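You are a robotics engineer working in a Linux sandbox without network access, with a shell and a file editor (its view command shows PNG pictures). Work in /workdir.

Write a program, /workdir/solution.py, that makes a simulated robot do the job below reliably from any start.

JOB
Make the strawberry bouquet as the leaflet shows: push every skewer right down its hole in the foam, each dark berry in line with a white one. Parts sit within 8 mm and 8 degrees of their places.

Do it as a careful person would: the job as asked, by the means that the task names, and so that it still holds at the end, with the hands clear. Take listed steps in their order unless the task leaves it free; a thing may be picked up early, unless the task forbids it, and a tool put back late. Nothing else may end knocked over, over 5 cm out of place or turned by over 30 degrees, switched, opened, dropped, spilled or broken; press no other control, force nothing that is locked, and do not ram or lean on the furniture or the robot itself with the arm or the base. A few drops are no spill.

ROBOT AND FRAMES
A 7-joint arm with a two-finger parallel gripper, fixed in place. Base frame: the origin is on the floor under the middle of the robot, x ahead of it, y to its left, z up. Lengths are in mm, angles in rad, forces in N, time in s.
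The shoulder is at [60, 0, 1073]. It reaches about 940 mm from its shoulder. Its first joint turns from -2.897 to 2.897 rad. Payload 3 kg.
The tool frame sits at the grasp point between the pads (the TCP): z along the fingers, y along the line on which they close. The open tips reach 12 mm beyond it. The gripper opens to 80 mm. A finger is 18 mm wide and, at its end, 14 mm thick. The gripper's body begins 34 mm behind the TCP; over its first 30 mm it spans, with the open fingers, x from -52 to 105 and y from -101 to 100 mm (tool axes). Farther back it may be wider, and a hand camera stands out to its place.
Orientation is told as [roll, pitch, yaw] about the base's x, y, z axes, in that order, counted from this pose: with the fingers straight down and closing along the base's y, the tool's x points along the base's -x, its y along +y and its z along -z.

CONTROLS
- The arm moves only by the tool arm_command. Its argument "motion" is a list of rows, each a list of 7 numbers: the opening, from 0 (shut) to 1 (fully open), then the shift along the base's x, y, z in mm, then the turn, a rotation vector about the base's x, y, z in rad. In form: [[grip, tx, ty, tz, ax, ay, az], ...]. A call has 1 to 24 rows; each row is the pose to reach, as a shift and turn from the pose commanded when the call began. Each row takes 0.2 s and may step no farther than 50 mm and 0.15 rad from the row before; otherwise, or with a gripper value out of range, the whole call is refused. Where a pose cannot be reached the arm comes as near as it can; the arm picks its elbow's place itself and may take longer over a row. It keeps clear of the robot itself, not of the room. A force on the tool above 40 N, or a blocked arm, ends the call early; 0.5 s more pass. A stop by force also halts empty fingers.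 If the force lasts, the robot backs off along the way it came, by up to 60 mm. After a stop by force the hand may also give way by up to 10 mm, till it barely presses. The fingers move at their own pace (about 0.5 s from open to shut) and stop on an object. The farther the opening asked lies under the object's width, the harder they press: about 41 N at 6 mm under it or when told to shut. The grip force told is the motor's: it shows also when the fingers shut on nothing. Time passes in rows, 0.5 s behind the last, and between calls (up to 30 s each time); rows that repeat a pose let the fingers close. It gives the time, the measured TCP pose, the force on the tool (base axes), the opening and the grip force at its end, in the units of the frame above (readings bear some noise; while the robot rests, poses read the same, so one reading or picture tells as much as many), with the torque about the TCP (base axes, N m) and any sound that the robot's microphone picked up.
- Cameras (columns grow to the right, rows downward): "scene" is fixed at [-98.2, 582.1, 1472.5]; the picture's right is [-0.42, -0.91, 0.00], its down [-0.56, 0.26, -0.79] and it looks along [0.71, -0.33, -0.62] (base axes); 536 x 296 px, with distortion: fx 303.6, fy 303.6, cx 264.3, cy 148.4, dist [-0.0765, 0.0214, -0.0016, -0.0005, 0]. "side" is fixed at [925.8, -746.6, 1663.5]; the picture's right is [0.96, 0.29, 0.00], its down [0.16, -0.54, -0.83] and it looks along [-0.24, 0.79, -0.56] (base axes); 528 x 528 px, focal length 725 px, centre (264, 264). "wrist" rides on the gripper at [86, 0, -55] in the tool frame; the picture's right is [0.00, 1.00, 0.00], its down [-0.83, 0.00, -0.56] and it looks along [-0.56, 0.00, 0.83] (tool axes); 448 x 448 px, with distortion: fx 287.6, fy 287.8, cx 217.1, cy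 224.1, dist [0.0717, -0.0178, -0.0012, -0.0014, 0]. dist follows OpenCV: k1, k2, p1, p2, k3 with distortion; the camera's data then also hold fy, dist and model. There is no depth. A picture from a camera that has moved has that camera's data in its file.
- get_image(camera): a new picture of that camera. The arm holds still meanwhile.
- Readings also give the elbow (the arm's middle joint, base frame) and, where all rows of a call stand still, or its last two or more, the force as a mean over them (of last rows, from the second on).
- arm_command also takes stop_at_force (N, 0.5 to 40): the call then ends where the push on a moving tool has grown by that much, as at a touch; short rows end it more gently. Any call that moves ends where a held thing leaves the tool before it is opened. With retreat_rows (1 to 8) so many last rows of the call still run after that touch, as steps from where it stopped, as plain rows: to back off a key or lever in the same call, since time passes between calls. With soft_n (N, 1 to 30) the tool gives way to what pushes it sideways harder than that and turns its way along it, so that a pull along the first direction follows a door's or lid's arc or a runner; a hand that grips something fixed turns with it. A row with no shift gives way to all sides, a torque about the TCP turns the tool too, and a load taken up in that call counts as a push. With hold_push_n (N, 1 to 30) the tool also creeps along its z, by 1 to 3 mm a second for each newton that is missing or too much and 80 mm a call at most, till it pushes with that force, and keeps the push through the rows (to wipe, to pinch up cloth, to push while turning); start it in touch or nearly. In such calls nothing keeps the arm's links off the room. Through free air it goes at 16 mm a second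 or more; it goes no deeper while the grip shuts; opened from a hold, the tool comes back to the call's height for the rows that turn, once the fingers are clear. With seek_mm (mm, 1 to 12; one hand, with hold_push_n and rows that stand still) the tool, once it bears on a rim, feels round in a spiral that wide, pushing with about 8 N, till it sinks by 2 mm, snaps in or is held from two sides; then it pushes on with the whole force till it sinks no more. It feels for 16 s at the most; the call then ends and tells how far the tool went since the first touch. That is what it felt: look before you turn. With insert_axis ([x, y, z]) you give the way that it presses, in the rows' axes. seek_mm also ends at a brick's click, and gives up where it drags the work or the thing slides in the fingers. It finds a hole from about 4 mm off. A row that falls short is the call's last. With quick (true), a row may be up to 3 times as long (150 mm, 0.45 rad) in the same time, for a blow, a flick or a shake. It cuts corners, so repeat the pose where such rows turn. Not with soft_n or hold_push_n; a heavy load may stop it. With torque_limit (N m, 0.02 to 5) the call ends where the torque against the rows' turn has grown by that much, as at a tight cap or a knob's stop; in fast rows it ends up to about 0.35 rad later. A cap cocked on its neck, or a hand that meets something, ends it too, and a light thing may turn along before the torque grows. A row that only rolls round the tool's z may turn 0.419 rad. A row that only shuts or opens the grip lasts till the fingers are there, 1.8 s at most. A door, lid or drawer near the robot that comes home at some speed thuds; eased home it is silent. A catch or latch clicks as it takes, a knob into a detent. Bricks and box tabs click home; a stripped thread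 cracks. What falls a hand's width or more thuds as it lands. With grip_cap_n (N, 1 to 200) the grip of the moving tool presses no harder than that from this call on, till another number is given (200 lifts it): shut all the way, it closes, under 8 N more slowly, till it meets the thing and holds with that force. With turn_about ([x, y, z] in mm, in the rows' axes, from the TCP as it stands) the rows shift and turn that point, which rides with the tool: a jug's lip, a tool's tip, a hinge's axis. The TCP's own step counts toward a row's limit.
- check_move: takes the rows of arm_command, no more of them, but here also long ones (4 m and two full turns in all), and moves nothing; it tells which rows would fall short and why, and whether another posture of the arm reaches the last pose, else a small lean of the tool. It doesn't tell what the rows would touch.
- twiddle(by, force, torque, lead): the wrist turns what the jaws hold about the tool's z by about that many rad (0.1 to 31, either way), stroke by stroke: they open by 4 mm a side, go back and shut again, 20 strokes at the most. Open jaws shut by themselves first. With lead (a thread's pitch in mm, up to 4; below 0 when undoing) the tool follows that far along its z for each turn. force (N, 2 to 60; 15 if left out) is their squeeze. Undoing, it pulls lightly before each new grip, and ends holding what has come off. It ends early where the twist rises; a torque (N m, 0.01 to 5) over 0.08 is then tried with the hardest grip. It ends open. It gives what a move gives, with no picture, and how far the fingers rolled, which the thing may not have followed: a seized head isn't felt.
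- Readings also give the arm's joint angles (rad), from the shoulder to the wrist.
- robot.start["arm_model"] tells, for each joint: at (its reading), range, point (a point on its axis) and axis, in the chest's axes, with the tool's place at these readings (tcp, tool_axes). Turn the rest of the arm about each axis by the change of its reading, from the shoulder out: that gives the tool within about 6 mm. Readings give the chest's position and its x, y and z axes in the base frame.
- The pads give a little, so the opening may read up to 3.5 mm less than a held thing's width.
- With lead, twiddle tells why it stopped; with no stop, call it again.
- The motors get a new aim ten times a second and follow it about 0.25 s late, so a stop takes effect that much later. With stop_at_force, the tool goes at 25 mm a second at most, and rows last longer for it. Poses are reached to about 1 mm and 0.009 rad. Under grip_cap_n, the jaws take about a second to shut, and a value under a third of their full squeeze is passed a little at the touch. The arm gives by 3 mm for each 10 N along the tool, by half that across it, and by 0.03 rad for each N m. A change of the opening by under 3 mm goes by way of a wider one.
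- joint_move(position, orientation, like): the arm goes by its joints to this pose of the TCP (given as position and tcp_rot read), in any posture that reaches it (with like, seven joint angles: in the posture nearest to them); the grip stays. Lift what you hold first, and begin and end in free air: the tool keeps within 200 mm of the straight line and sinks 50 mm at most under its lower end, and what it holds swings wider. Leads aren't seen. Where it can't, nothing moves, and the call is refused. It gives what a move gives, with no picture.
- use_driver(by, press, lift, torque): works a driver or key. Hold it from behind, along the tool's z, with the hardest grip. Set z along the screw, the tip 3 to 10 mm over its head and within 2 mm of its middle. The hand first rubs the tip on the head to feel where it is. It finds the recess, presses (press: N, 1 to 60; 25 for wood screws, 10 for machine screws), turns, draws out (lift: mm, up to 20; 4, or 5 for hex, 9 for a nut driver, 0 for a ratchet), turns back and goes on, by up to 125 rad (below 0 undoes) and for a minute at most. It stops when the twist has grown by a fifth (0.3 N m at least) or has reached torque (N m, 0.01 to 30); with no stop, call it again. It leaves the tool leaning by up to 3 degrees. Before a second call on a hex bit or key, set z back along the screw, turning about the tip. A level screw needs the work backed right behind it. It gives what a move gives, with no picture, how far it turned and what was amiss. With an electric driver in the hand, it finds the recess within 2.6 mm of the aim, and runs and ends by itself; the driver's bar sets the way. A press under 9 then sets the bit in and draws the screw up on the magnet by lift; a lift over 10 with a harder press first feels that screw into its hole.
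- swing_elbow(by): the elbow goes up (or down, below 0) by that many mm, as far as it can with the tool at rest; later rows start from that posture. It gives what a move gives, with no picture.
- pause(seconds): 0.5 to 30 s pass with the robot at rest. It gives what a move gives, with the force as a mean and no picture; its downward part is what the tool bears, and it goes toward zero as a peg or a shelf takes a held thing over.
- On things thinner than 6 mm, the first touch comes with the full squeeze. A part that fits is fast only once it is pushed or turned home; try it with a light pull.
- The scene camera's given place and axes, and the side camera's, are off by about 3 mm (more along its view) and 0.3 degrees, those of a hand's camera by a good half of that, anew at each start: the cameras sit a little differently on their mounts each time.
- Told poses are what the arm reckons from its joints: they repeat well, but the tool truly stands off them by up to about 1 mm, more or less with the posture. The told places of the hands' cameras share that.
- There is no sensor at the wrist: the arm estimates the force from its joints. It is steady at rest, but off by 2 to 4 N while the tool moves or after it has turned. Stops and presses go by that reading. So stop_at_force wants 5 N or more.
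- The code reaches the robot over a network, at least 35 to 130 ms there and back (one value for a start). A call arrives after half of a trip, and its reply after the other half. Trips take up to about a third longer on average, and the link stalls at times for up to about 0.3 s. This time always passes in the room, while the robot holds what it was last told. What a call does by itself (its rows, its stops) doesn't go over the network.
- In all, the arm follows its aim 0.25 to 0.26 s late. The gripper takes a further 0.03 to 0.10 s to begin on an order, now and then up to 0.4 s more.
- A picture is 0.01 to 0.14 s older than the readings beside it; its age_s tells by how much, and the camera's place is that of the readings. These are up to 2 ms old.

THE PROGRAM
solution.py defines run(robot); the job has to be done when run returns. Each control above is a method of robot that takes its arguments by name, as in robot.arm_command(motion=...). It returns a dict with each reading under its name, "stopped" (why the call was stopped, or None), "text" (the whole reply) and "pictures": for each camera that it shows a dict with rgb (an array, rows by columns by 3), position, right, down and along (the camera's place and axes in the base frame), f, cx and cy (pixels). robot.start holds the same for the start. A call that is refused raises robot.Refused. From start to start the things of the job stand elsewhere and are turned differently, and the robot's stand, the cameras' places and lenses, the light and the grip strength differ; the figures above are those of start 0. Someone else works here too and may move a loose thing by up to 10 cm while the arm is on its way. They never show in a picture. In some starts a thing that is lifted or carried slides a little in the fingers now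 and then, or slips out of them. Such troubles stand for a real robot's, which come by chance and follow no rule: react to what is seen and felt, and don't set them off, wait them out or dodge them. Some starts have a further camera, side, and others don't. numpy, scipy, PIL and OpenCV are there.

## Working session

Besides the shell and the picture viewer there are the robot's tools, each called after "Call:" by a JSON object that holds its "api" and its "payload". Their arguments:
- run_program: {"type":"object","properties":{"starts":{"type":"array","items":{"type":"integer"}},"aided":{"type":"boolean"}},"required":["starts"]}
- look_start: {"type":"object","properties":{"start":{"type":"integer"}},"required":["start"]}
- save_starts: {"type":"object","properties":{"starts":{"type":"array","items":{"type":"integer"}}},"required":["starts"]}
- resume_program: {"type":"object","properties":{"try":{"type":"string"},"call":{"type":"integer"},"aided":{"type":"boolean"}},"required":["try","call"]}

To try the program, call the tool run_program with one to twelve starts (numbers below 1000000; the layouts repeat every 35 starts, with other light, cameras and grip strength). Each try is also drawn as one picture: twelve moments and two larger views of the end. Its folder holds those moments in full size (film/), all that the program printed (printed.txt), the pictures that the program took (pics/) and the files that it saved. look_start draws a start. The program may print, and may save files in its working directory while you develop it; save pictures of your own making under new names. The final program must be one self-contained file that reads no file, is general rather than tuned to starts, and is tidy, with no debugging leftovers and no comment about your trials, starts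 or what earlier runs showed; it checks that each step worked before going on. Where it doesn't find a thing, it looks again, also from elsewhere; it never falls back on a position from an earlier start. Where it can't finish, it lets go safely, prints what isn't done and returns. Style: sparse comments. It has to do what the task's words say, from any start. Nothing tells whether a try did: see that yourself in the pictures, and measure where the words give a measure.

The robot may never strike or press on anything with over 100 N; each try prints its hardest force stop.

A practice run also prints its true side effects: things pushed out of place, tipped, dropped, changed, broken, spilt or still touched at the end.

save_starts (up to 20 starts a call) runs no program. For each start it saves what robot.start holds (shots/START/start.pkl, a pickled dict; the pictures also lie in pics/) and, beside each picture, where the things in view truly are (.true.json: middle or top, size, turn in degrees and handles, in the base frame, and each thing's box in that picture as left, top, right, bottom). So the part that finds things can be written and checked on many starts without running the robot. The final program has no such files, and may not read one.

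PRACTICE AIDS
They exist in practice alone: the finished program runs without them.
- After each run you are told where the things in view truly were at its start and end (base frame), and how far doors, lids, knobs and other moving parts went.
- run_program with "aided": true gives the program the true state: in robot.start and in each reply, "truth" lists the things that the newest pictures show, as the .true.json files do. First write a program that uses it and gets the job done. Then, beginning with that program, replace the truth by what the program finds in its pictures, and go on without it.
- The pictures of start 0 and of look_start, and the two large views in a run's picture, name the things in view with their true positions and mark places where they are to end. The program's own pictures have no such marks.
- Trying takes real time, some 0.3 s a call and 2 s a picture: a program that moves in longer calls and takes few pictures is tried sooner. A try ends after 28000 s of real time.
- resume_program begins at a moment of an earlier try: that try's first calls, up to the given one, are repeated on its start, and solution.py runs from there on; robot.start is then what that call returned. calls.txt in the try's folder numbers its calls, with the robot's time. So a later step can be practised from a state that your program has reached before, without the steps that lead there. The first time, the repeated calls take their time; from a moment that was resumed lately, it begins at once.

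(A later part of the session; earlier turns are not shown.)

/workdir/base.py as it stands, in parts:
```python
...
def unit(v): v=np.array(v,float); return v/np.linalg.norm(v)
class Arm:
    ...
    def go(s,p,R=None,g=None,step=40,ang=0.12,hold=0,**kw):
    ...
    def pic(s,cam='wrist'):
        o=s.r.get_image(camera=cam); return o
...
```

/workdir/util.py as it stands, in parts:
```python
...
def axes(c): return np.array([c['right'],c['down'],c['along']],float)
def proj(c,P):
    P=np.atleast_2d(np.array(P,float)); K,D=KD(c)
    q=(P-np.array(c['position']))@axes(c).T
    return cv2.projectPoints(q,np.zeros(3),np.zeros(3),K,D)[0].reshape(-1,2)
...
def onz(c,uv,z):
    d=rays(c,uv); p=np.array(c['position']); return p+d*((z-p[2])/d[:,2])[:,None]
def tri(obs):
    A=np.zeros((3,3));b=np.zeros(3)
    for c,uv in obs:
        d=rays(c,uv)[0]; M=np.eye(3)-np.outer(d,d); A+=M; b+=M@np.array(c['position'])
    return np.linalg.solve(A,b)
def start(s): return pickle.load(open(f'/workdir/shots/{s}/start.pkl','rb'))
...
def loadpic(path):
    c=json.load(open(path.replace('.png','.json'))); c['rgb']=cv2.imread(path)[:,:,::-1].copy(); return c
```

View /workdir/v/a.png

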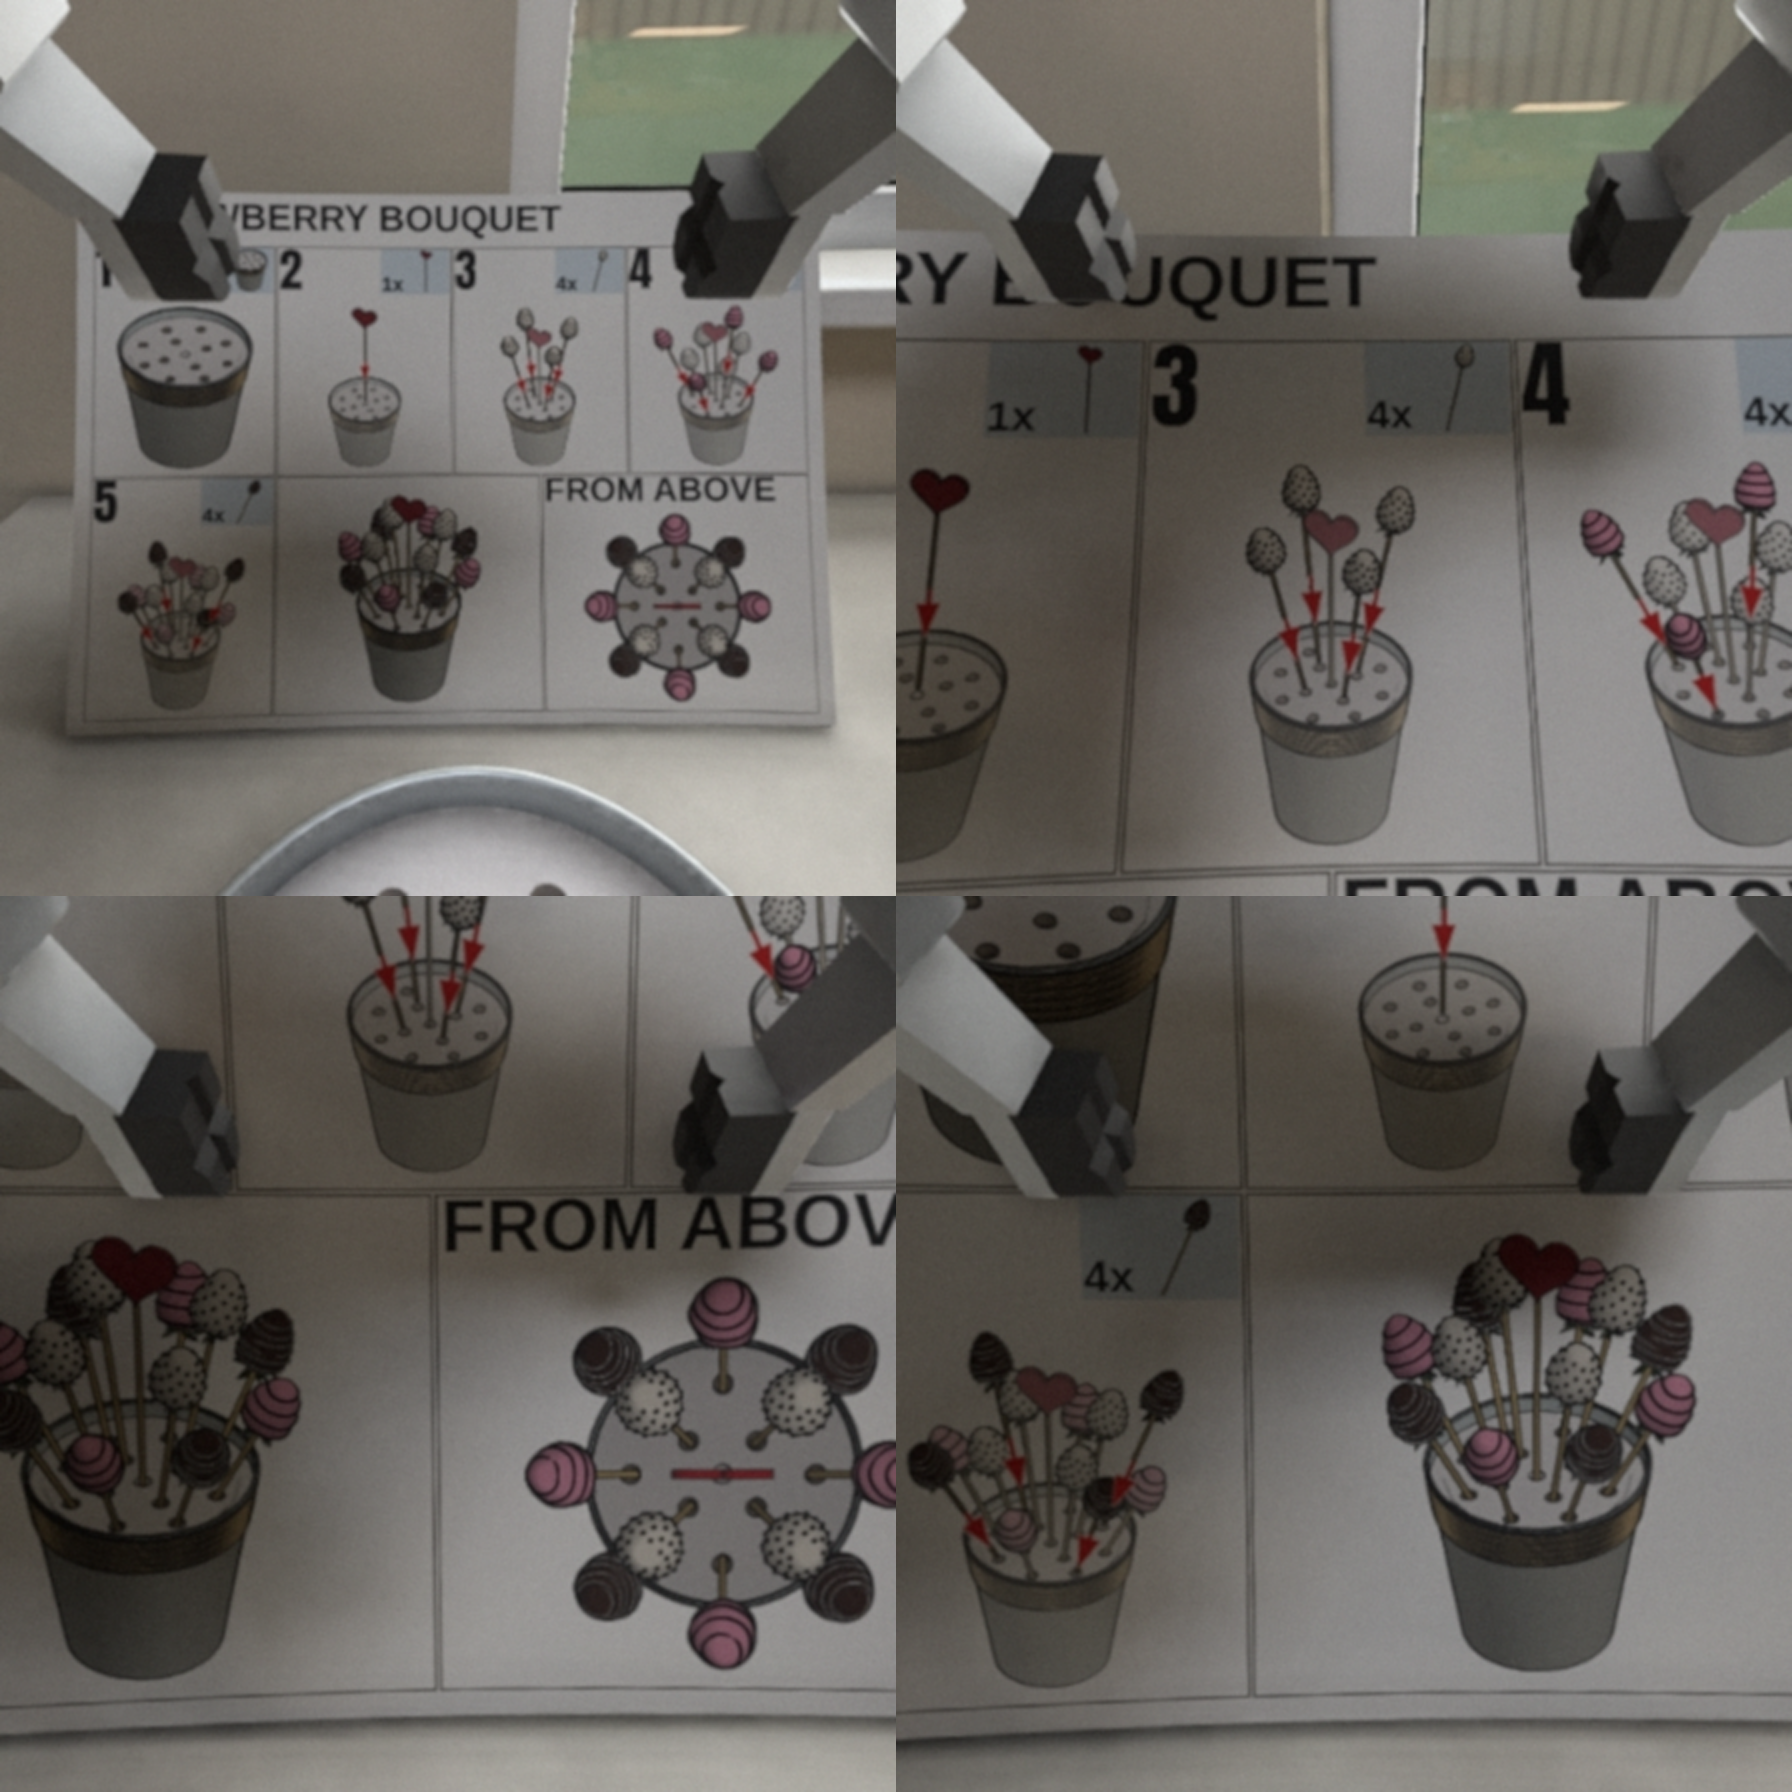

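View /workdir/v/b.png

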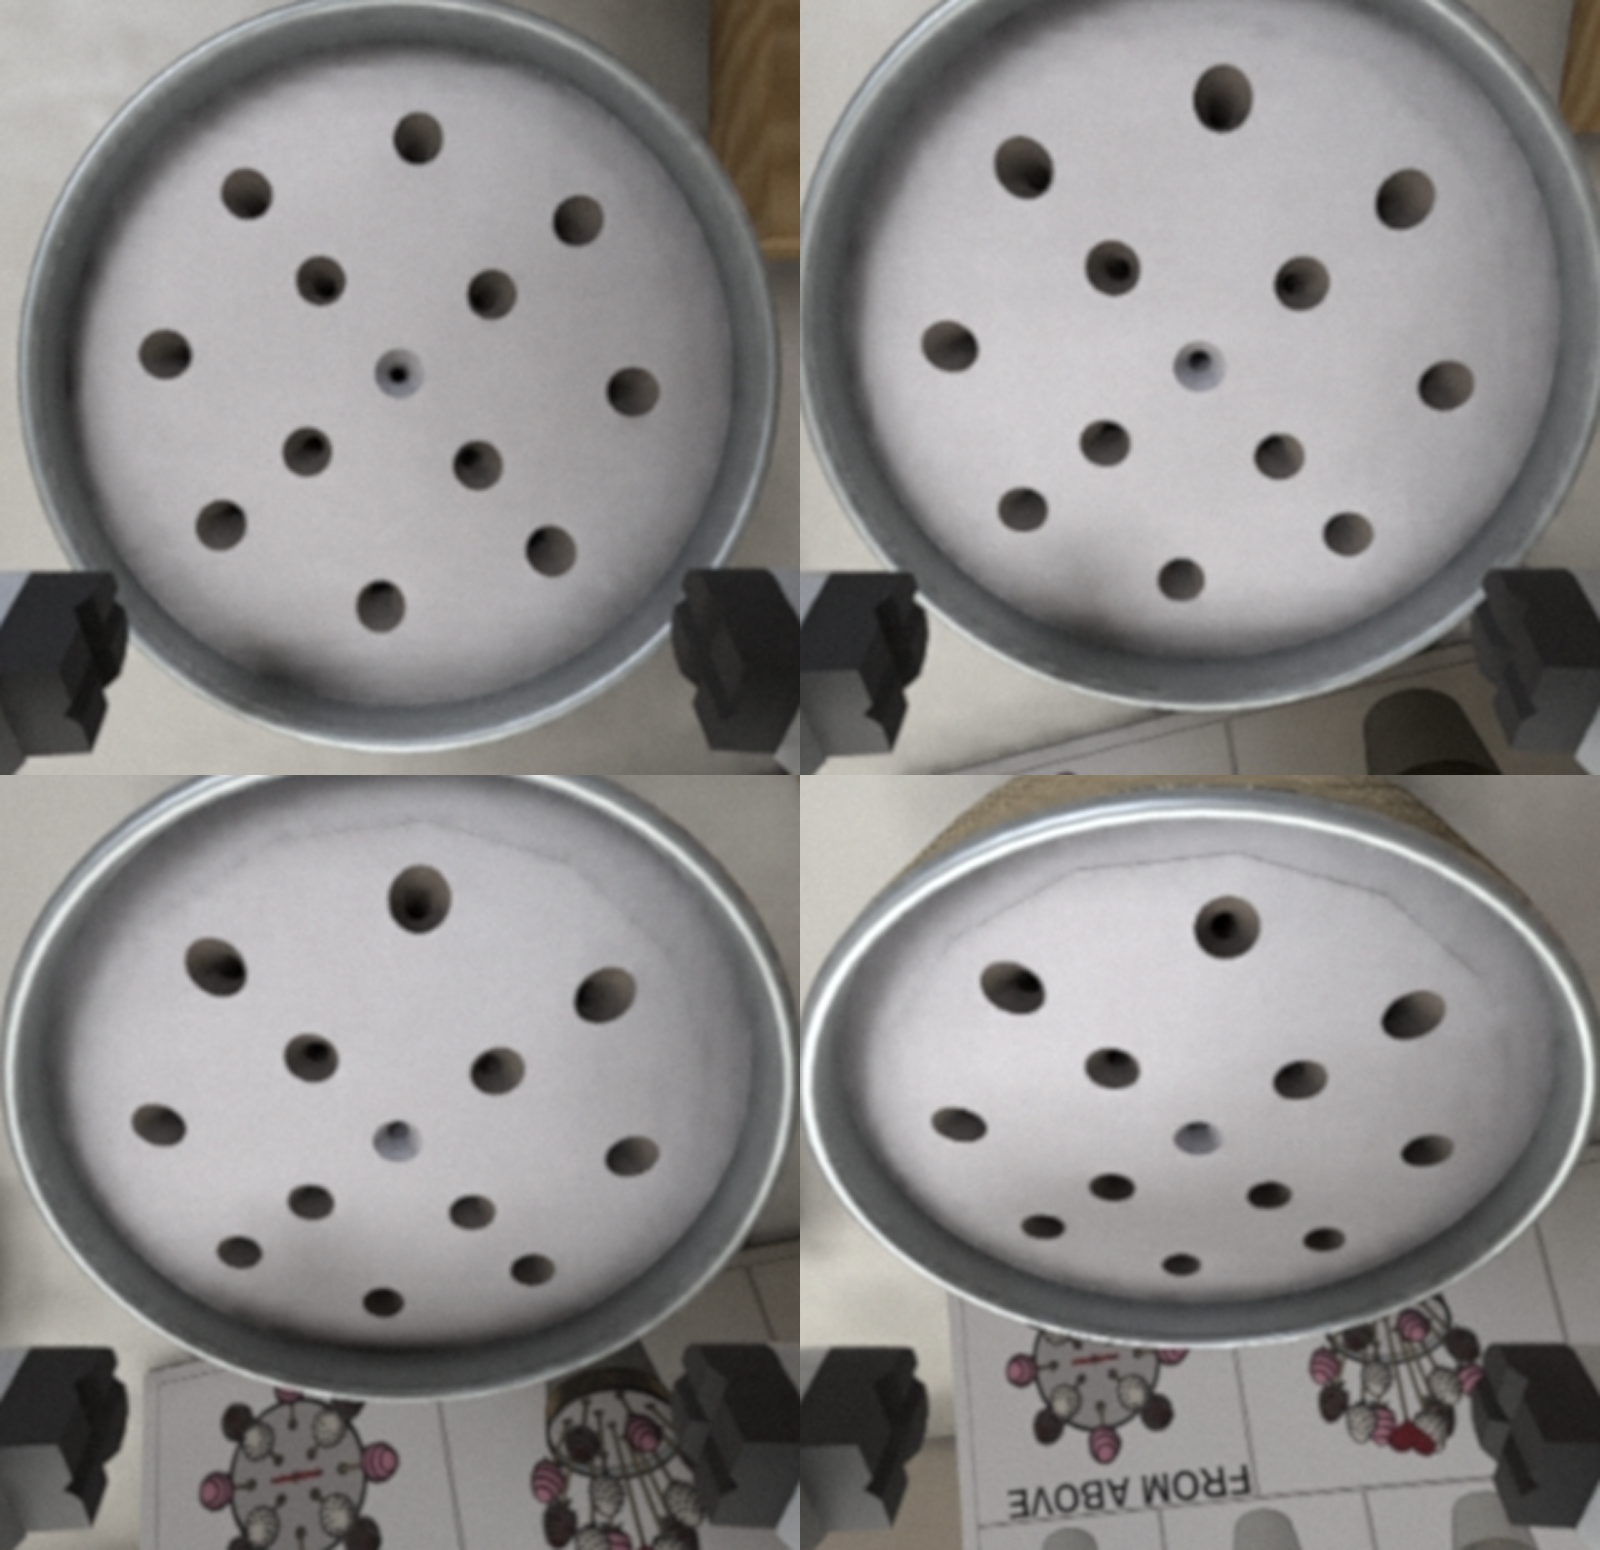

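```bash
cd /workdir; cat > m1.py <<'E'
from util import *
from scipy.optimize import least_squares
def pattern(x,y,z,yaw,r1=26,r2=50):
    a1=yaw+np.pi/4+np.arange(4)*np.pi/2; a2=yaw+np.arange(8)*np.pi/4
    return np.r_[np.c_[x+r1*np.cos(a1),y+r1*np.sin(a1),np.full(4,z)],np.c_[x+r2*np.cos(a2),y+r2*np.sin(a2),np.full(8,z)]]
obs=[]
for n in [2,4,7,9,11,13]:
    c=loadpic(f'runs/004_start0/pics/{n:03d}_wrist.png'); g=c['rgb'].mean(2).astype(np.float32)
    G=cv2.resize(g,None,fx=4,fy=4,interpolation=cv2.INTER_CUBIC)
    bg=cv2.resize(cv2.medianBlur(g.astype(np.uint8),51),None,fx=4,fy=4)
    m=(G<0.72*bg).astype(np.uint8)
    k,l,st,ce=cv2.connectedComponentsWithStats(m); ce=(ce+.5)/4-.5
    P=proj(c,pattern(601,327,856,np.radians(-66)))
    j=np.linalg.norm(P[:,None]-ce[None],axis=2).argmin(1)
    obs.append((c,ce[j]))
    if n==4:
        for jj in j:
            cn=cv2.findContours((l==jj).astype(np.uint8),0,1)[0][0][:,0]
            W=onz(c,(cn+.5)/4-.5,856)[:,:2]; print(np.round(cv2.fitEllipse(W.astype(np.float32))[1],2))
def res(x):
    out=[]
    for c,uv in obs:
        c2=dict(c); A=axes(c); c2['position']=c['position']+x[6:9]@A; A2=Rot.from_rotvec(x[9:12]).as_matrix()@A
        c2['right'],c2['down'],c2['along']=A2
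        out.append((proj(c2,pattern(*x[:6]))-uv).ravel())
    return np.r_[np.concatenate(out),x[6:9]/2*.3,x[9:12]/.003*.3]
r=least_squares(res,[601,327,856,-1.15,26,50,0,0,0,0,0,0]); print(np.round(r.x,4),np.std(r.fun))
# leaflet rectified
rt=np.array([np.cos(np.radians(-44)),np.sin(np.radians(-44)),0]); 
cs=[loadpic(f'runs/004_start0/pics/{n:03d}_wrist.png') for n in (16,18,20,23,25,27,29,32)]
sift=cv2.SIFT_create(); F=[sift.detectAndCompute(cv2.cvtColor(c['rgb'],7),None) for c in cs]
pts=[]
for i in range(8):
  for j in range(i):
    if np.linalg.norm(np.array(cs[i]['position'])-cs[j]['position'])<60: continue
    for a,b in cv2.BFMatcher().knnMatch(F[i][1],F[j][1],k=2):
        if a.distance<.6*b.distance:
            u,v=F[i][0][a.queryIdx].pt,F[j][0][a.trainIdx].pt
            X=tri([(cs[i],u),(cs[j],v)])
            if np.linalg.norm(proj(cs[i],X)-u)<1.5 and np.linalg.norm(X-[785,515,867])<280: pts.append(X)
pts=np.array(pts); k=np.ones(len(pts),bool)
for t in (30,10,5,3,2):
    m=pts[k].mean(0); n=np.linalg.svd(pts[k]-m)[2][2]; k=abs((pts-m)@n)<t
n*=np.sign(n[2]); print(n,k.sum(),len(k))
rt=np.cross([0,0,1],n); rt/=np.linalg.norm(rt); up=np.cross(n,rt); o=np.array([785,515,867.]); o-=n*((o-m)@n)
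def rect(c,u0,v0,w=140,S=6.5):
    u,v=np.meshgrid(u0+np.arange(-w/2,w/2,1/S),v0-np.arange(-w/2,w/2,1/S))
    P=o+u[...,None]*rt+v[...,None]*up; uv=proj(c,P.reshape(-1,3)).reshape(*u.shape,2).astype(np.float32)
    return np.clip(cv2.remap(c['rgb'][:,:,::-1].copy(),uv[...,0],uv[...,1],cv2.INTER_CUBIC)*1.9,0,255).astype(np.uint8)
cv2.imwrite('v/a.png',np.hstack([rect(cs[6],-25,-75),rect(cs[5],130,-75)]))
E
python3 m1.py
```

```text
[10.48 10.65]
[10.5  10.69]
[10.51 10.72]
[10.54 10.72]
[10.48 11.12]
[10.47 11.  ]
[10.37 10.95]
[10.32 10.92]
[10.46 10.9 ]
[10.43 10.95]
[10.51 11.04]
[10.55 11.03]
[ 6.000100e+02  3.286737e+02  8.575381e+02 -1.155000e+00  2.587900e+01
  4.973640e+01  3.187000e-01  2.344600e+00 -7.572000e-01  5.300000e-03
 -1.500000e-03 -1.100000e-03] 0.22526714034038944
[-0.60855782 -0.61508269  0.5013289 ] 627 760
```

View /workdir/v/a.png

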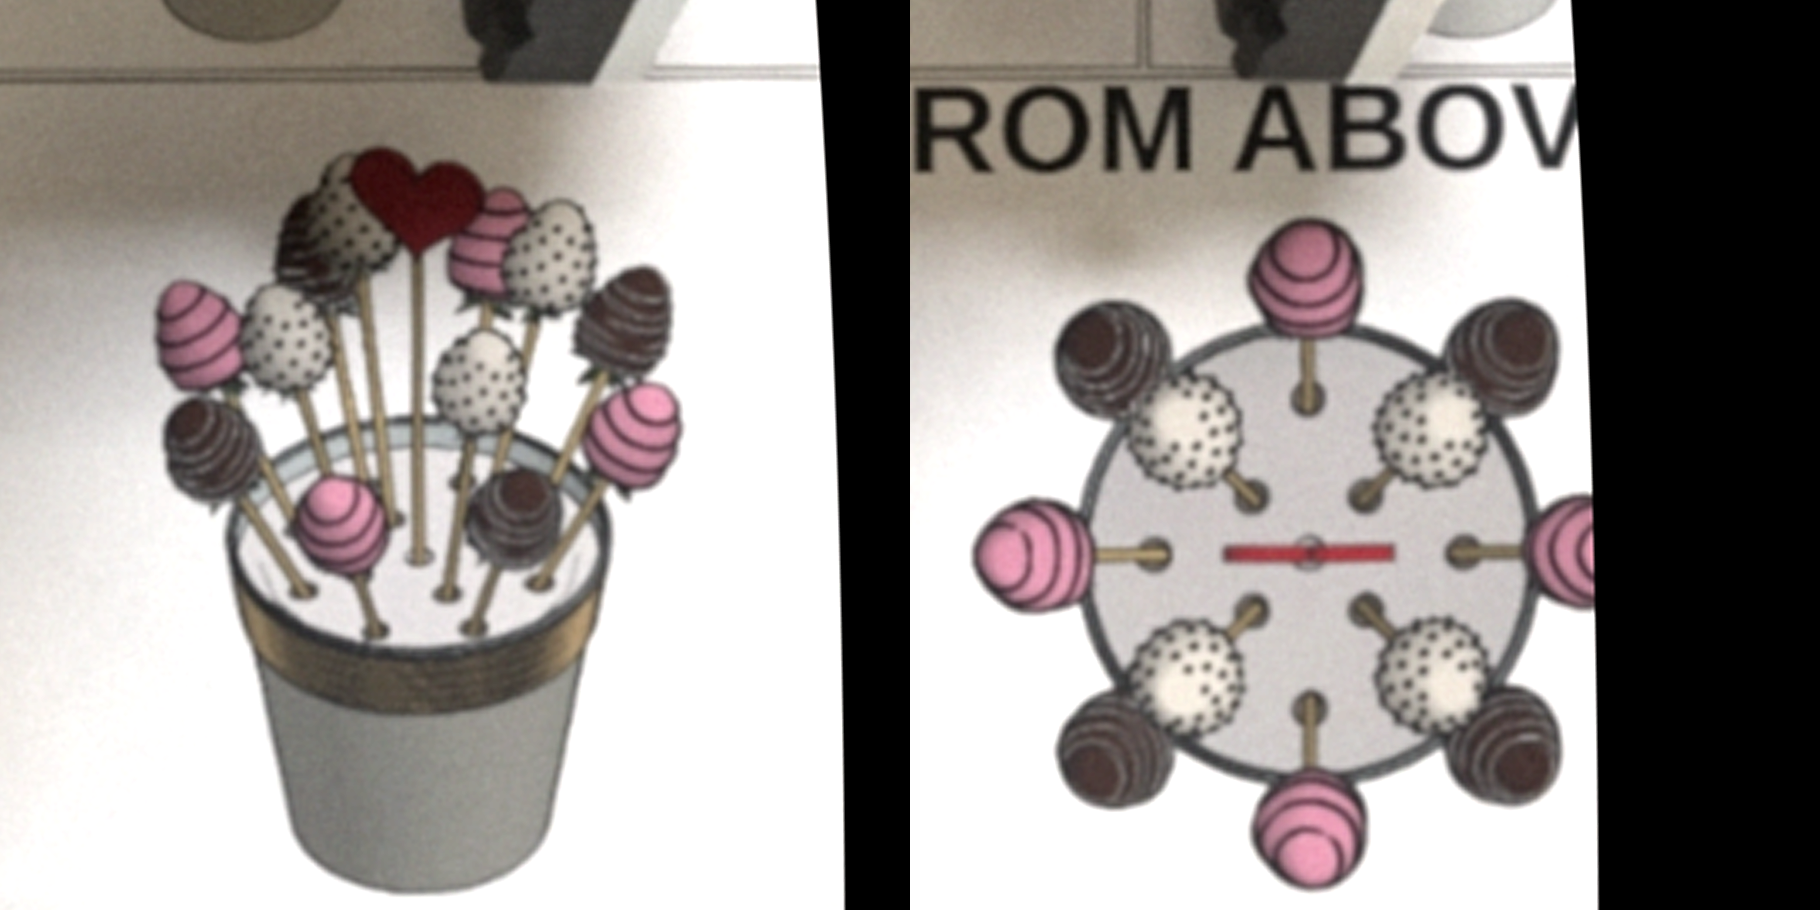

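```bash
cd /workdir; cat base.py > solution.py; cat >> solution.py <<'E'
def run(robot):
    A=Arm(robot)
    c=robot.start['pictures']['side']
    z=unit(c['right']); ctr=c['position']+c['along']*680
    x=unit(c['down']); x=unit(x-z*(x@z))
    R=np.array([x,np.cross(z,x),z]).T
    p=ctr+z*90
    o=A.go(p,R); print(o['text'])
    for a in [0,45,90,0,-45,-90,-135,-180]:
        o=A.go(p,R@Rot.from_euler('z',a,degrees=True).as_matrix(),ang=.14,g=0.45); print(o['text']); A.pic('side')
    A.pic('wrist')
    A.go(p,g=0,hold=4); A.pic('wrist')
E
```

```text
(no output)
```

Call:
{"api": "run_program", "payload": {"starts": [0], "aided": true}}

```text
start 0: the program ran to its end; ended at 22 s after 20 calls; force stops 0; side effects: none; picture: runs/005_start0/film.png
truly, at the start (base frame, mm): weighted tin planter pot middle [601.0, 327.0, 799.0], turned -66.0 degrees; heart pick middle [864.0, 87.0, 857.0], turned -76.0 degrees; pearl berry pop middle [400.0, 554.0, 837.0], turned -61.0 degrees; pearl berry pop middle [473.0, 423.0, 837.0], turned -61.0 degrees; pearl berry pop middle [876.0, 206.0, 837.0], turned -76.0 degrees; pearl berry pop middle [912.0, 61.0, 837.0], turned -76.0 degrees; pink berry pop middle [330.0, 516.0, 819.0], turned -61.0 degrees; dark berry pop middle [816.0, 114.0, 819.0], turned -76.0 degrees; pink berry pop middle [366.0, 450.0, 819.0], turned -61.0 degrees; dark berry pop middle [798.0, 187.0, 819.0], turned -76.0 degrees; pink berry pop middle [403.0, 385.0, 819.0], turned -61.0 degrees; dark berry pop middle [436.0, 489.0, 819.0], turned -61.0 degrees; pink berry pop middle [834.0, 42.0, 819.0], turned -76.0 degrees; dark berry pop middle [894.0, 134.0, 819.0], turned -76.0 degrees
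truly, at the end (base frame, mm): weighted tin planter pot middle [601.0, 327.0, 799.0], turned -66.0 degrees; heart pick middle [864.0, 87.0, 857.0], turned -76.0 degrees; pearl berry pop middle [400.0, 554.0, 837.0], turned -61.0 degrees; pearl berry pop middle [473.0, 423.0, 837.0], turned -61.0 degrees; pearl berry pop middle [876.0, 206.0, 837.0], turned -76.0 degrees; pearl berry pop middle [912.0, 61.0, 837.0], turned -76.0 degrees; pink berry pop middle [330.0, 516.0, 819.0], turned -61.0 degrees; dark berry pop middle [816.0, 114.0, 819.0], turned -76.0 degrees; pink berry pop middle [366.0, 450.0, 819.0], turned -61.0 degrees; dark berry pop middle [798.0, 187.0, 819.0], turned -76.0 degrees; pink berry pop middle [403.0, 385.0, 819.0], turned -61.0 degrees; dark berry pop middle [436.0, 489.0, 819.0], turned -61.0 degrees; pink berry pop middle [834.0, 42.0, 819.0], turned -76.0 degrees; dark berry pop middle [894.0, 134.0, 819.0], turned -76.0 degrees
-1.07]
elbow: [238.1, -170.1, 1288.1]
joints allow a turn about the tool's z of: [3.142, -4.363]
chest position: [0.0, 0.1, 1072.9]
chest axes: [[1.0, 0.0, 0.0], [0.0, 1.0, 0.0], [0.0, 0.0, 1.0]]
t: 13.1
position: [850.0, -181.2, 1283.3]
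tcp_rot: [-1.573, -0.977, 1.862]
wrist_force: [-2.1, -2.7, 4.2]
moment: [-0.15, 0.64, 0.23]
gripper_width: 35.8
finger_force: 0.0
joint angles: [1.993, -0.918, -1.667, 1.454, 0.932, 0.021, -2.44]
elbow: [240.0, -199.9, 1259.0]
joints allow a turn about the tool's z of: [4.712, -2.793]
chest position: [0.0, 0.1, 1072.9]
chest axes: [[1.0, 0.0, 0.0], [0.0, 1.0, 0.0], [0.0, 0.0, 1.0]]
t: 14.9
position: [849.6, -181.4, 1283.0]
tcp_rot: [-1.571, -0.185, 1.86]
wrist_force: [-5.1, -4.4, 3.5]
moment: [-0.17, 0.54, 0.44]
gripper_width: 35.8
finger_force: 0.1
joint angles: [1.97, -1.004, -1.609, 1.511, 0.588, -0.04, -2.976]
elbow: [240.0, -215.0, 1240.1]
joints allow a turn about the tool's z of: [5.411, -2.094]
chest position: [0.0, 0.0, 1072.9]
chest axes: [[1.0, 0.0, 0.0], [0.0, 1.0, 0.0001], [0.0, -0.0001, 1.0]]
t: 16.8
position: [850.4, -180.8, 1282.1]
tcp_rot: [-1.569, 0.597, 1.867]
wrist_force: [-4.4, -4.2, 2.8]
moment: [-0.14, 0.16, 0.18]
gripper_width: 35.8
finger_force: 0.0
joint angles: [1.958, -1.084, -1.611, 1.553, 0.063, -0.063, -3.313]
elbow: [241.9, -229.2, 1217.9]
joints allow a turn about the tool's z of: [6.283, -1.222]
chest position: [0.1, 0.0, 1072.9]
chest axes: [[1.0, 0.0, -0.0001], [0.0, 1.0, 0.0001], [0.0001, -0.0001, 1.0]]
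t: 18.6
position: [850.0, -181.3, 1282.3]
tcp_rot: [-1.574, 1.379, 1.857]
wrist_force: [-4.8, -3.6, 2.2]
moment: [0.01, 0.19, 0.15]
gripper_width: 35.8
finger_force: 0.0
joint angles: [1.965, -1.203, -1.625, 1.491, -0.728, -0.026, -3.423]
elbow: [249.9, -242.0, 1182.0]
joints allow a turn about the tool's z of: [6.283, -0.524]
chest position: [0.0, 0.0, 1072.9]
chest axes: [[1.0, -0.0001, 0.0], [0.0001, 1.0, 0.0], [0.0, 0.0, 1.0]]
t: 20.3
position: [849.5, -181.4, 1282.8]
tcp_rot: [1.565, 1.155, -1.288]
wrist_force: [-4.2, -5.2, 0.8]
moment: [0.13, -0.01, 0.26]
gripper_width: 35.8
finger_force: 0.0
joint angles: [2.039, -1.62, -1.237, 1.389, -1.595, 0.319, -3.641]
elbow: [272.1, -248.1, 1085.1]
out of reach, approached as far as the arm can: row 5 (row 5: joint 7 at its end (1 is at the shoulder); short by 0.0 mm and 0.052 rad)
joints allow a turn about the tool's z of: [5.585, 0.0]
chest position: [0.0, 0.1, 1072.9]
chest axes: [[1.0, -0.0001, 0.0], [0.0001, 1.0, 0.0], [0.0, 0.0, 1.0]]
```

```bash
cd /workdir; cat > m2.py <<'E'
from util import *
import glob,re
txt=open('runs/005_start0/printed.txt').read()
P=[eval(x) for x in re.findall(r'^position: (.*)',txt,re.M)][1:]
Rr=[eval(x) for x in re.findall(r'^tcp_rot: (.*)',txt,re.M)][1:]
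fs=sorted(glob.glob('runs/005_start0/pics/*_side.png'))[1:]
out=[]
for i,ax in [(0,0),(2,1),(5,1),(7,0)]:
    c=loadpic(fs[i]); R=Rot.from_euler('xyz',Rr[i]).as_matrix()@np.diag([-1,1,-1.]); p=np.array(P[i])
    S=2.8
    zz,aa=np.meshgrid(np.arange(-280,30,1/S),np.arange(-150,150,1/S))
    W=p+zz[...,None]*R[:,2]+aa[...,None]*R[:,ax]
    uv=proj(c,W.reshape(-1,3)).reshape(*zz.shape,2).astype(np.float32)
    im=cv2.remap(c['rgb'][:,:,::-1].copy(),uv[...,0],uv[...,1],cv2.INTER_CUBIC)
    im=(255*(im/255)**.7).astype(np.uint8); ov=im.copy()
    for z in range(-280,30,20):
        cv2.line(ov,(int((z+280)*S),0),(int((z+280)*S),2000),(0,255,0)); cv2.putText(im,str(z),(int((z+280)*S),12),0,.4,(0,255,255))
    for a in range(-140,150,20):
        cv2.line(ov,(0,int((a+150)*S)),(2000,int((a+150)*S)),(0,255,0)); cv2.putText(im,'xy'[ax]+str(a),(0,int((a+150)*S)),0,.4,(0,255,255))
    out.append(cv2.addWeighted(im,.8,ov,.2,0))
cv2.imwrite('v/a.png',np.vstack([np.hstack(out[:2]),np.hstack(out[2:])]))
E
python3 m2.py
```

```text
(no output)
```

View /workdir/v/a.png

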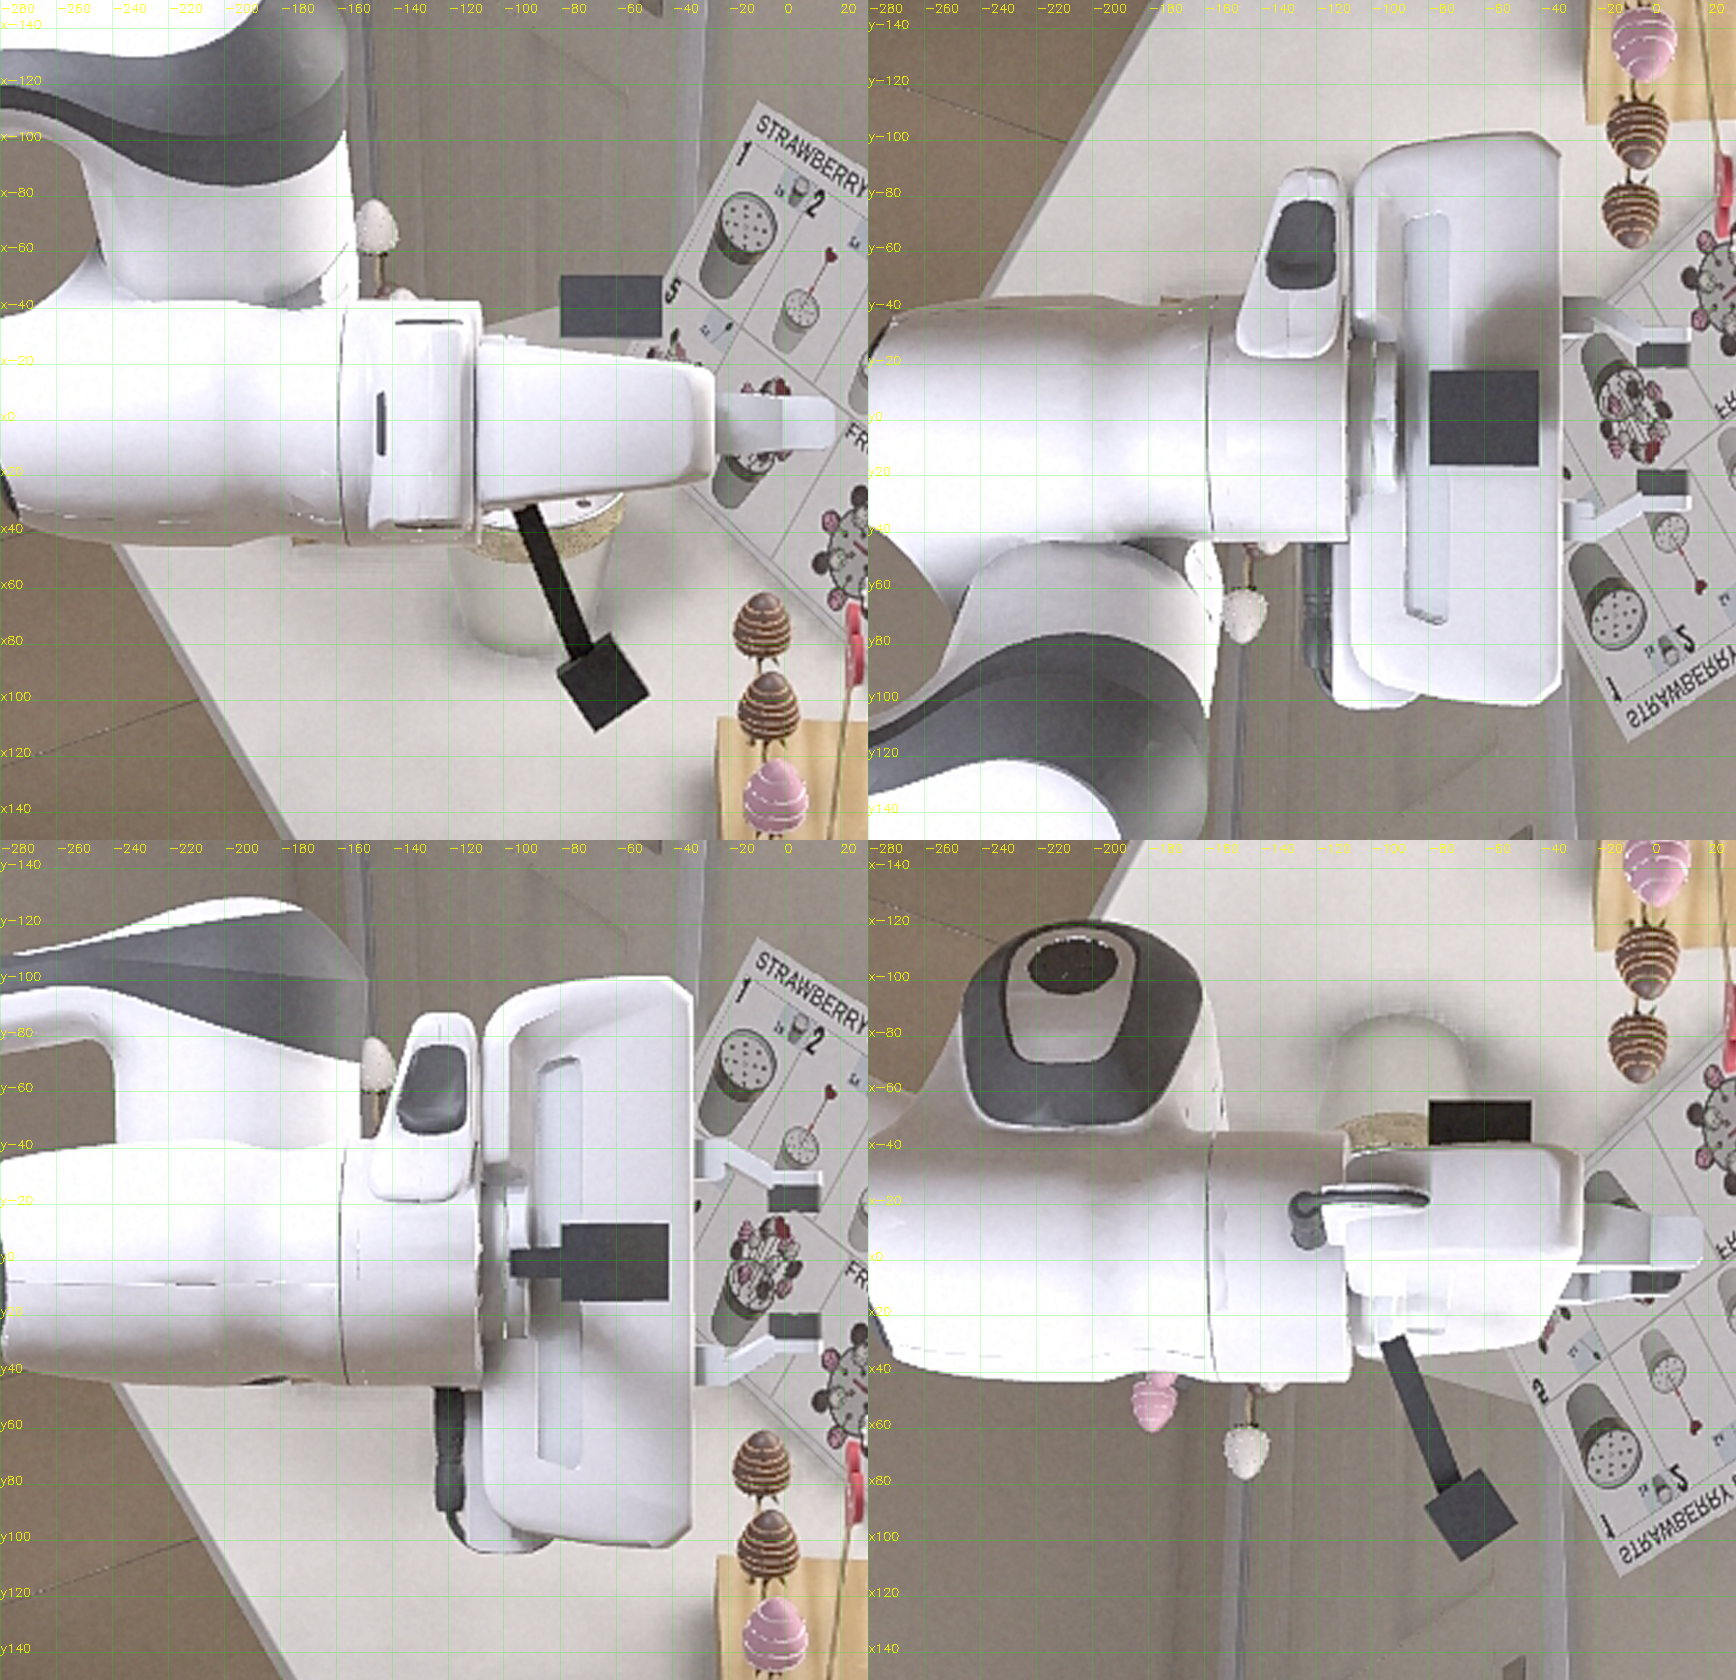

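```bash
cd /workdir; cat base.py > solution.py; cat >> solution.py <<'E'
def frame(up,xd):
    z=-unit(up); x=unit(np.array(xd)-z*(z@xd)); return np.array([x,np.cross(z,x),z]).T
def lean(d): return Rot.from_euler('y',-d,degrees=True).as_matrix()
def show(tag,o,near):
    t=min([t for t in o['truth'] if 'pop' in t['name']],key=lambda t:np.linalg.norm(np.array(t['centre'])-near))
    extra=[l for l in o['text'].split('\n') if not l.startswith(('t:','pos','tcp','wrist','mom','grip','fing','joint','elbow','chest'))]
    print(tag,o['t'],o['position'],'F',o['wrist_force'],'M',o['moment'],'w',o['gripper_width'],o['finger_force'],'|',t['centre'],t['tilt'],t['foot_top_z'],extra)
def run(robot):
    A=Arm(robot); Z=np.array([0,0,1.])
    pot=np.array([601,327,858.])
    for xy,L,az,r,tilt,ln,cap,part in [((403,385),166,-156.2,50,26,0,10,False),((366,450),166,-201.2,50,26,0,200,True),((473,423),201,-21.2,26,13,25,20,False)]:
        a=np.radians(az); e=np.array([np.cos(a),np.sin(a),0]); ax=e*np.sin(np.radians(tilt))+Z*np.cos(np.radians(tilt)); h=pot+e*r
        xd=unit([60-xy[0],-xy[1],0]); R=frame(Z,xd)@lean(ln); d=L-28
        b=np.array([*xy,736+d]); p=b-3*R[:,2]
        A.go([p[0],p[1],1100],R,g=.7); A.go(p+Z*60); A.pic(); show('at',A.go(p),b-Z*60); A.pic()
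        show('grip',A.go(p,g=0,hold=4,grip_cap_n=cap),b-Z*60); A.pic()
        for k in (10,25,45): show('lift',A.go(p+Z*k,step=5),b-Z*40)
        show('up',A.go(p+Z*220),b+Z*160); A.pic(); A.pic('side')
        R=frame(ax,unit([-541,-327,0]))@lean(ln); q=h+ax*d-3*R[:,2]
        A.go(q+ax*12+Z*100,R); show('pre',A.go(q+ax*12),q-ax*40); A.pic(); A.pic('side')
        for k in ([0,6,12,18] if part else [0,6,12,18,24,30,36,40,43,46,49,52]):
            o=A.go(q-ax*k,step=3,stop_at_force=12); show(f'in{k}',o,q-ax*70)
            if o['stopped'] or np.linalg.norm(o['wrist_force'])>18: break
        show('rest',robot.pause(seconds=.5),q-ax*80); A.pic()
        show('open',A.go(A.cp,g=.62,hold=4),q-ax*80)
        show('off',A.go(A.cp+ax*60),q-ax*80); A.pic(); A.pic('side')
        A.go(A.cp+Z*80)
E
```

```text
(no output)
```

Call:
{"api": "run_program", "payload": {"starts": [0], "aided": true}}

```text
start 0: the program ran to its end; ended at 89 s after 97 calls; force stops 0; side effects: none; picture: runs/006_start0/film.png
truly, at the start (base frame, mm): weighted tin planter pot middle [601.0, 327.0, 799.0], turned -66.0 degrees; heart pick middle [864.0, 87.0, 857.0], turned -76.0 degrees; pearl berry pop middle [400.0, 554.0, 837.0], turned -61.0 degrees; pearl berry pop middle [473.0, 423.0, 837.0], turned -61.0 degrees; pearl berry pop middle [876.0, 206.0, 837.0], turned -76.0 degrees; pearl berry pop middle [912.0, 61.0, 837.0], turned -76.0 degrees; pink berry pop middle [330.0, 516.0, 819.0], turned -61.0 degrees; dark berry pop middle [816.0, 114.0, 819.0], turned -76.0 degrees; pink berry pop middle [366.0, 450.0, 819.0], turned -61.0 degrees; dark berry pop middle [798.0, 187.0, 819.0], turned -76.0 degrees; pink berry pop middle [403.0, 385.0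, 819.0], turned -61.0 degrees; dark berry pop middle [436.0, 489.0, 819.0], turned -61.0 degrees; pink berry pop middle [834.0, 42.0, 819.0], turned -76.0 degrees; dark berry pop middle [894.0, 134.0, 819.0], turned -76.0 degrees
truly, at the end (base frame, mm): weighted tin planter pot middle [601.0, 327.0, 799.0], turned -66.0 degrees; heart pick middle [864.0, 87.0, 857.0], turned -76.0 degrees; pearl berry pop middle [400.0, 554.0, 837.0], turned -61.0 degrees; pearl berry pop middle [639.0, 312.0, 909.0], turned -75.0 degrees; pearl berry pop middle [876.0, 206.0, 837.0], turned -76.0 degrees; pearl berry pop middle [912.0, 61.0, 837.0], turned -76.0 degrees; pink berry pop middle [330.0, 516.0, 819.0], turned -61.0 degrees; dark berry pop middle [816.0, 114.0, 819.0], turned -76.0 degrees; pink berry pop middle [539.0, 351.0, 886.0], turned -98.0 degrees; dark berry pop middle [798.0, 187.0, 819.0], turned -76.0 degrees; pink berry pop middle [541.0, 301.0, 886.0], turned -75.0 degrees; dark berry pop middle [436.0, 489.0, 819.0], turned -61.0 degrees; pink berry pop middle [834.0, 42.0, 819.0], turned -76.0 degrees; dark berry pop middle [894.0, 134.0, 819.0], turned -76.0 degrees; bouquet leaflet middle [796.0, 532.0, 863.0], turned -44.0 degrees
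 837.0] 0 [736.0, 937.0] []
grip 64.5 [473.0, 422.0, 928.9] F [-4.8, 0.5, 26.5] M [-1.64, -0.86, -0.28] w 32.4 18.6 | [474.0, 423.0, 837.0] 1 [736.0, 938.0] ['mean force: [-4.9, 0.68, 26.78]']
lift 65.4 [472.1, 422.1, 930.6] F [-1.8, 0.0, 15.3] M [-0.98, -0.47, -0.04] w 32.0 16.6 | [473.0, 423.0, 837.0] 1 [736.0, 938.0] []
lift 67.1 [472.4, 422.4, 936.4] F [1.1, -0.6, -0.1] M [0.03, -0.04, 0.22] w 31.6 18.9 | [473.0, 423.0, 843.0] 0 [742.0, 943.0] []
lift 68.4 [472.1, 421.8, 956.7] F [1.7, 0.1, -0.5] M [0.02, 0.26, 0.11] w 31.6 18.8 | [473.0, 423.0, 863.0] 1 [762.0, 964.0] []
up 70.0 [471.9, 421.6, 1131.1] F [1.8, -0.3, -1.5] M [0.37, -0.05, 0.13] w 31.6 19.8 | [472.0, 423.0, 1037.0] 0 [936.0, 1138.0] []
pre 73.0 [664.1, 301.5, 1040.8] F [4.6, 1.1, -0.9] M [0.2, 0.32, 0.36] w 31.6 18.7 | [645.0, 310.0, 949.0] 13 [845.0, 1053.0] []
in0 74.7 [661.2, 303.0, 1029.2] F [-1.4, -1.1, 1.3] M [-0.05, -0.03, -0.21] w 31.6 18.5 | [642.0, 311.0, 938.0] 13 [834.0, 1042.0] []
in6 75.8 [660.5, 303.4, 1022.9] F [-0.2, 0.4, -2.5] M [-0.03, -0.03, 0.07] w 31.6 18.8 | [641.0, 312.0, 931.0] 13 [827.0, 1035.0] []
in12 76.8 [658.9, 303.4, 1017.3] F [-0.1, 0.7, 1.3] M [-0.01, 0.02, -0.03] w 31.6 18.8 | [640.0, 312.0, 926.0] 13 [822.0, 1029.0] []
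in18 77.9 [657.8, 304.0, 1011.8] F [0.2, -0.6, -1.5] M [0.06, 0.09, -0.02] w 31.6 18.8 | [639.0, 312.0, 920.0] 13 [816.0, 1024.0] []
in24 78.9 [656.0, 305.0, 1005.7] F [-0.3, -0.2, -0.5] M [0.13, -0.04, -0.06] w 31.6 19.1 | [637.0, 313.0, 914.0] 13 [810.0, 1018.0] []
in30 80.0 [655.3, 305.2, 1001.9] F [0.4, -1.1, 2.6] M [0.06, 0.04, 0.14] w 31.6 19.5 | [636.0, 313.0, 910.0] 13 [806.0, 1014.0] []
in36 81.2 [655.2, 305.1, 1001.6] F [1.9, -0.6, 11.3] M [-0.05, -0.06, -0.01] w 31.6 18.8 | [636.0, 313.0, 910.0] 13 [806.0, 1014.0] []
in40 82.1 [654.9, 304.7, 1000.5] F [3.2, -1.7, 16.7] M [-0.12, 0.03, -0.01] w 31.8 19.9 | [636.0, 313.0, 910.0] 13 [806.0, 1014.0] []
in43 82.8 [655.1, 304.4, 998.8] F [4.4, -1.6, 18.4] M [-0.05, 0.09, 0.05] w 32.4 21.7 | [636.0, 313.0, 910.0] 13 [806.0, 1014.0] []
rest 83.9 [655.1, 304.4, 998.6] F [4.6, -1.4, 18.5] M [-0.09, 0.11, 0.04] w 32.2 22.0 | [636.0, 313.0, 910.0] 13 [806.0, 1014.0] ['mean force: [4.53, -1.51, 18.48]']
open 86.6 [654.8, 304.2, 999.1] F [1.4, 0.7, 0.2] M [-0.06, 0.21, 0.03] w 49.4 0.1 | [639.0, 312.0, 909.0] 15 [805.0, 1013.0] ['mean force: [1.42, 0.73, 0.25]']
off 87.5 [664.1, 300.7, 1046.5] F [0.1, -2.1, 1.8] M [0.17, 0.14, -0.06] w 49.4 0.1 | [639.0, 312.0, 909.0] 15 [805.0, 1013.0] []
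```

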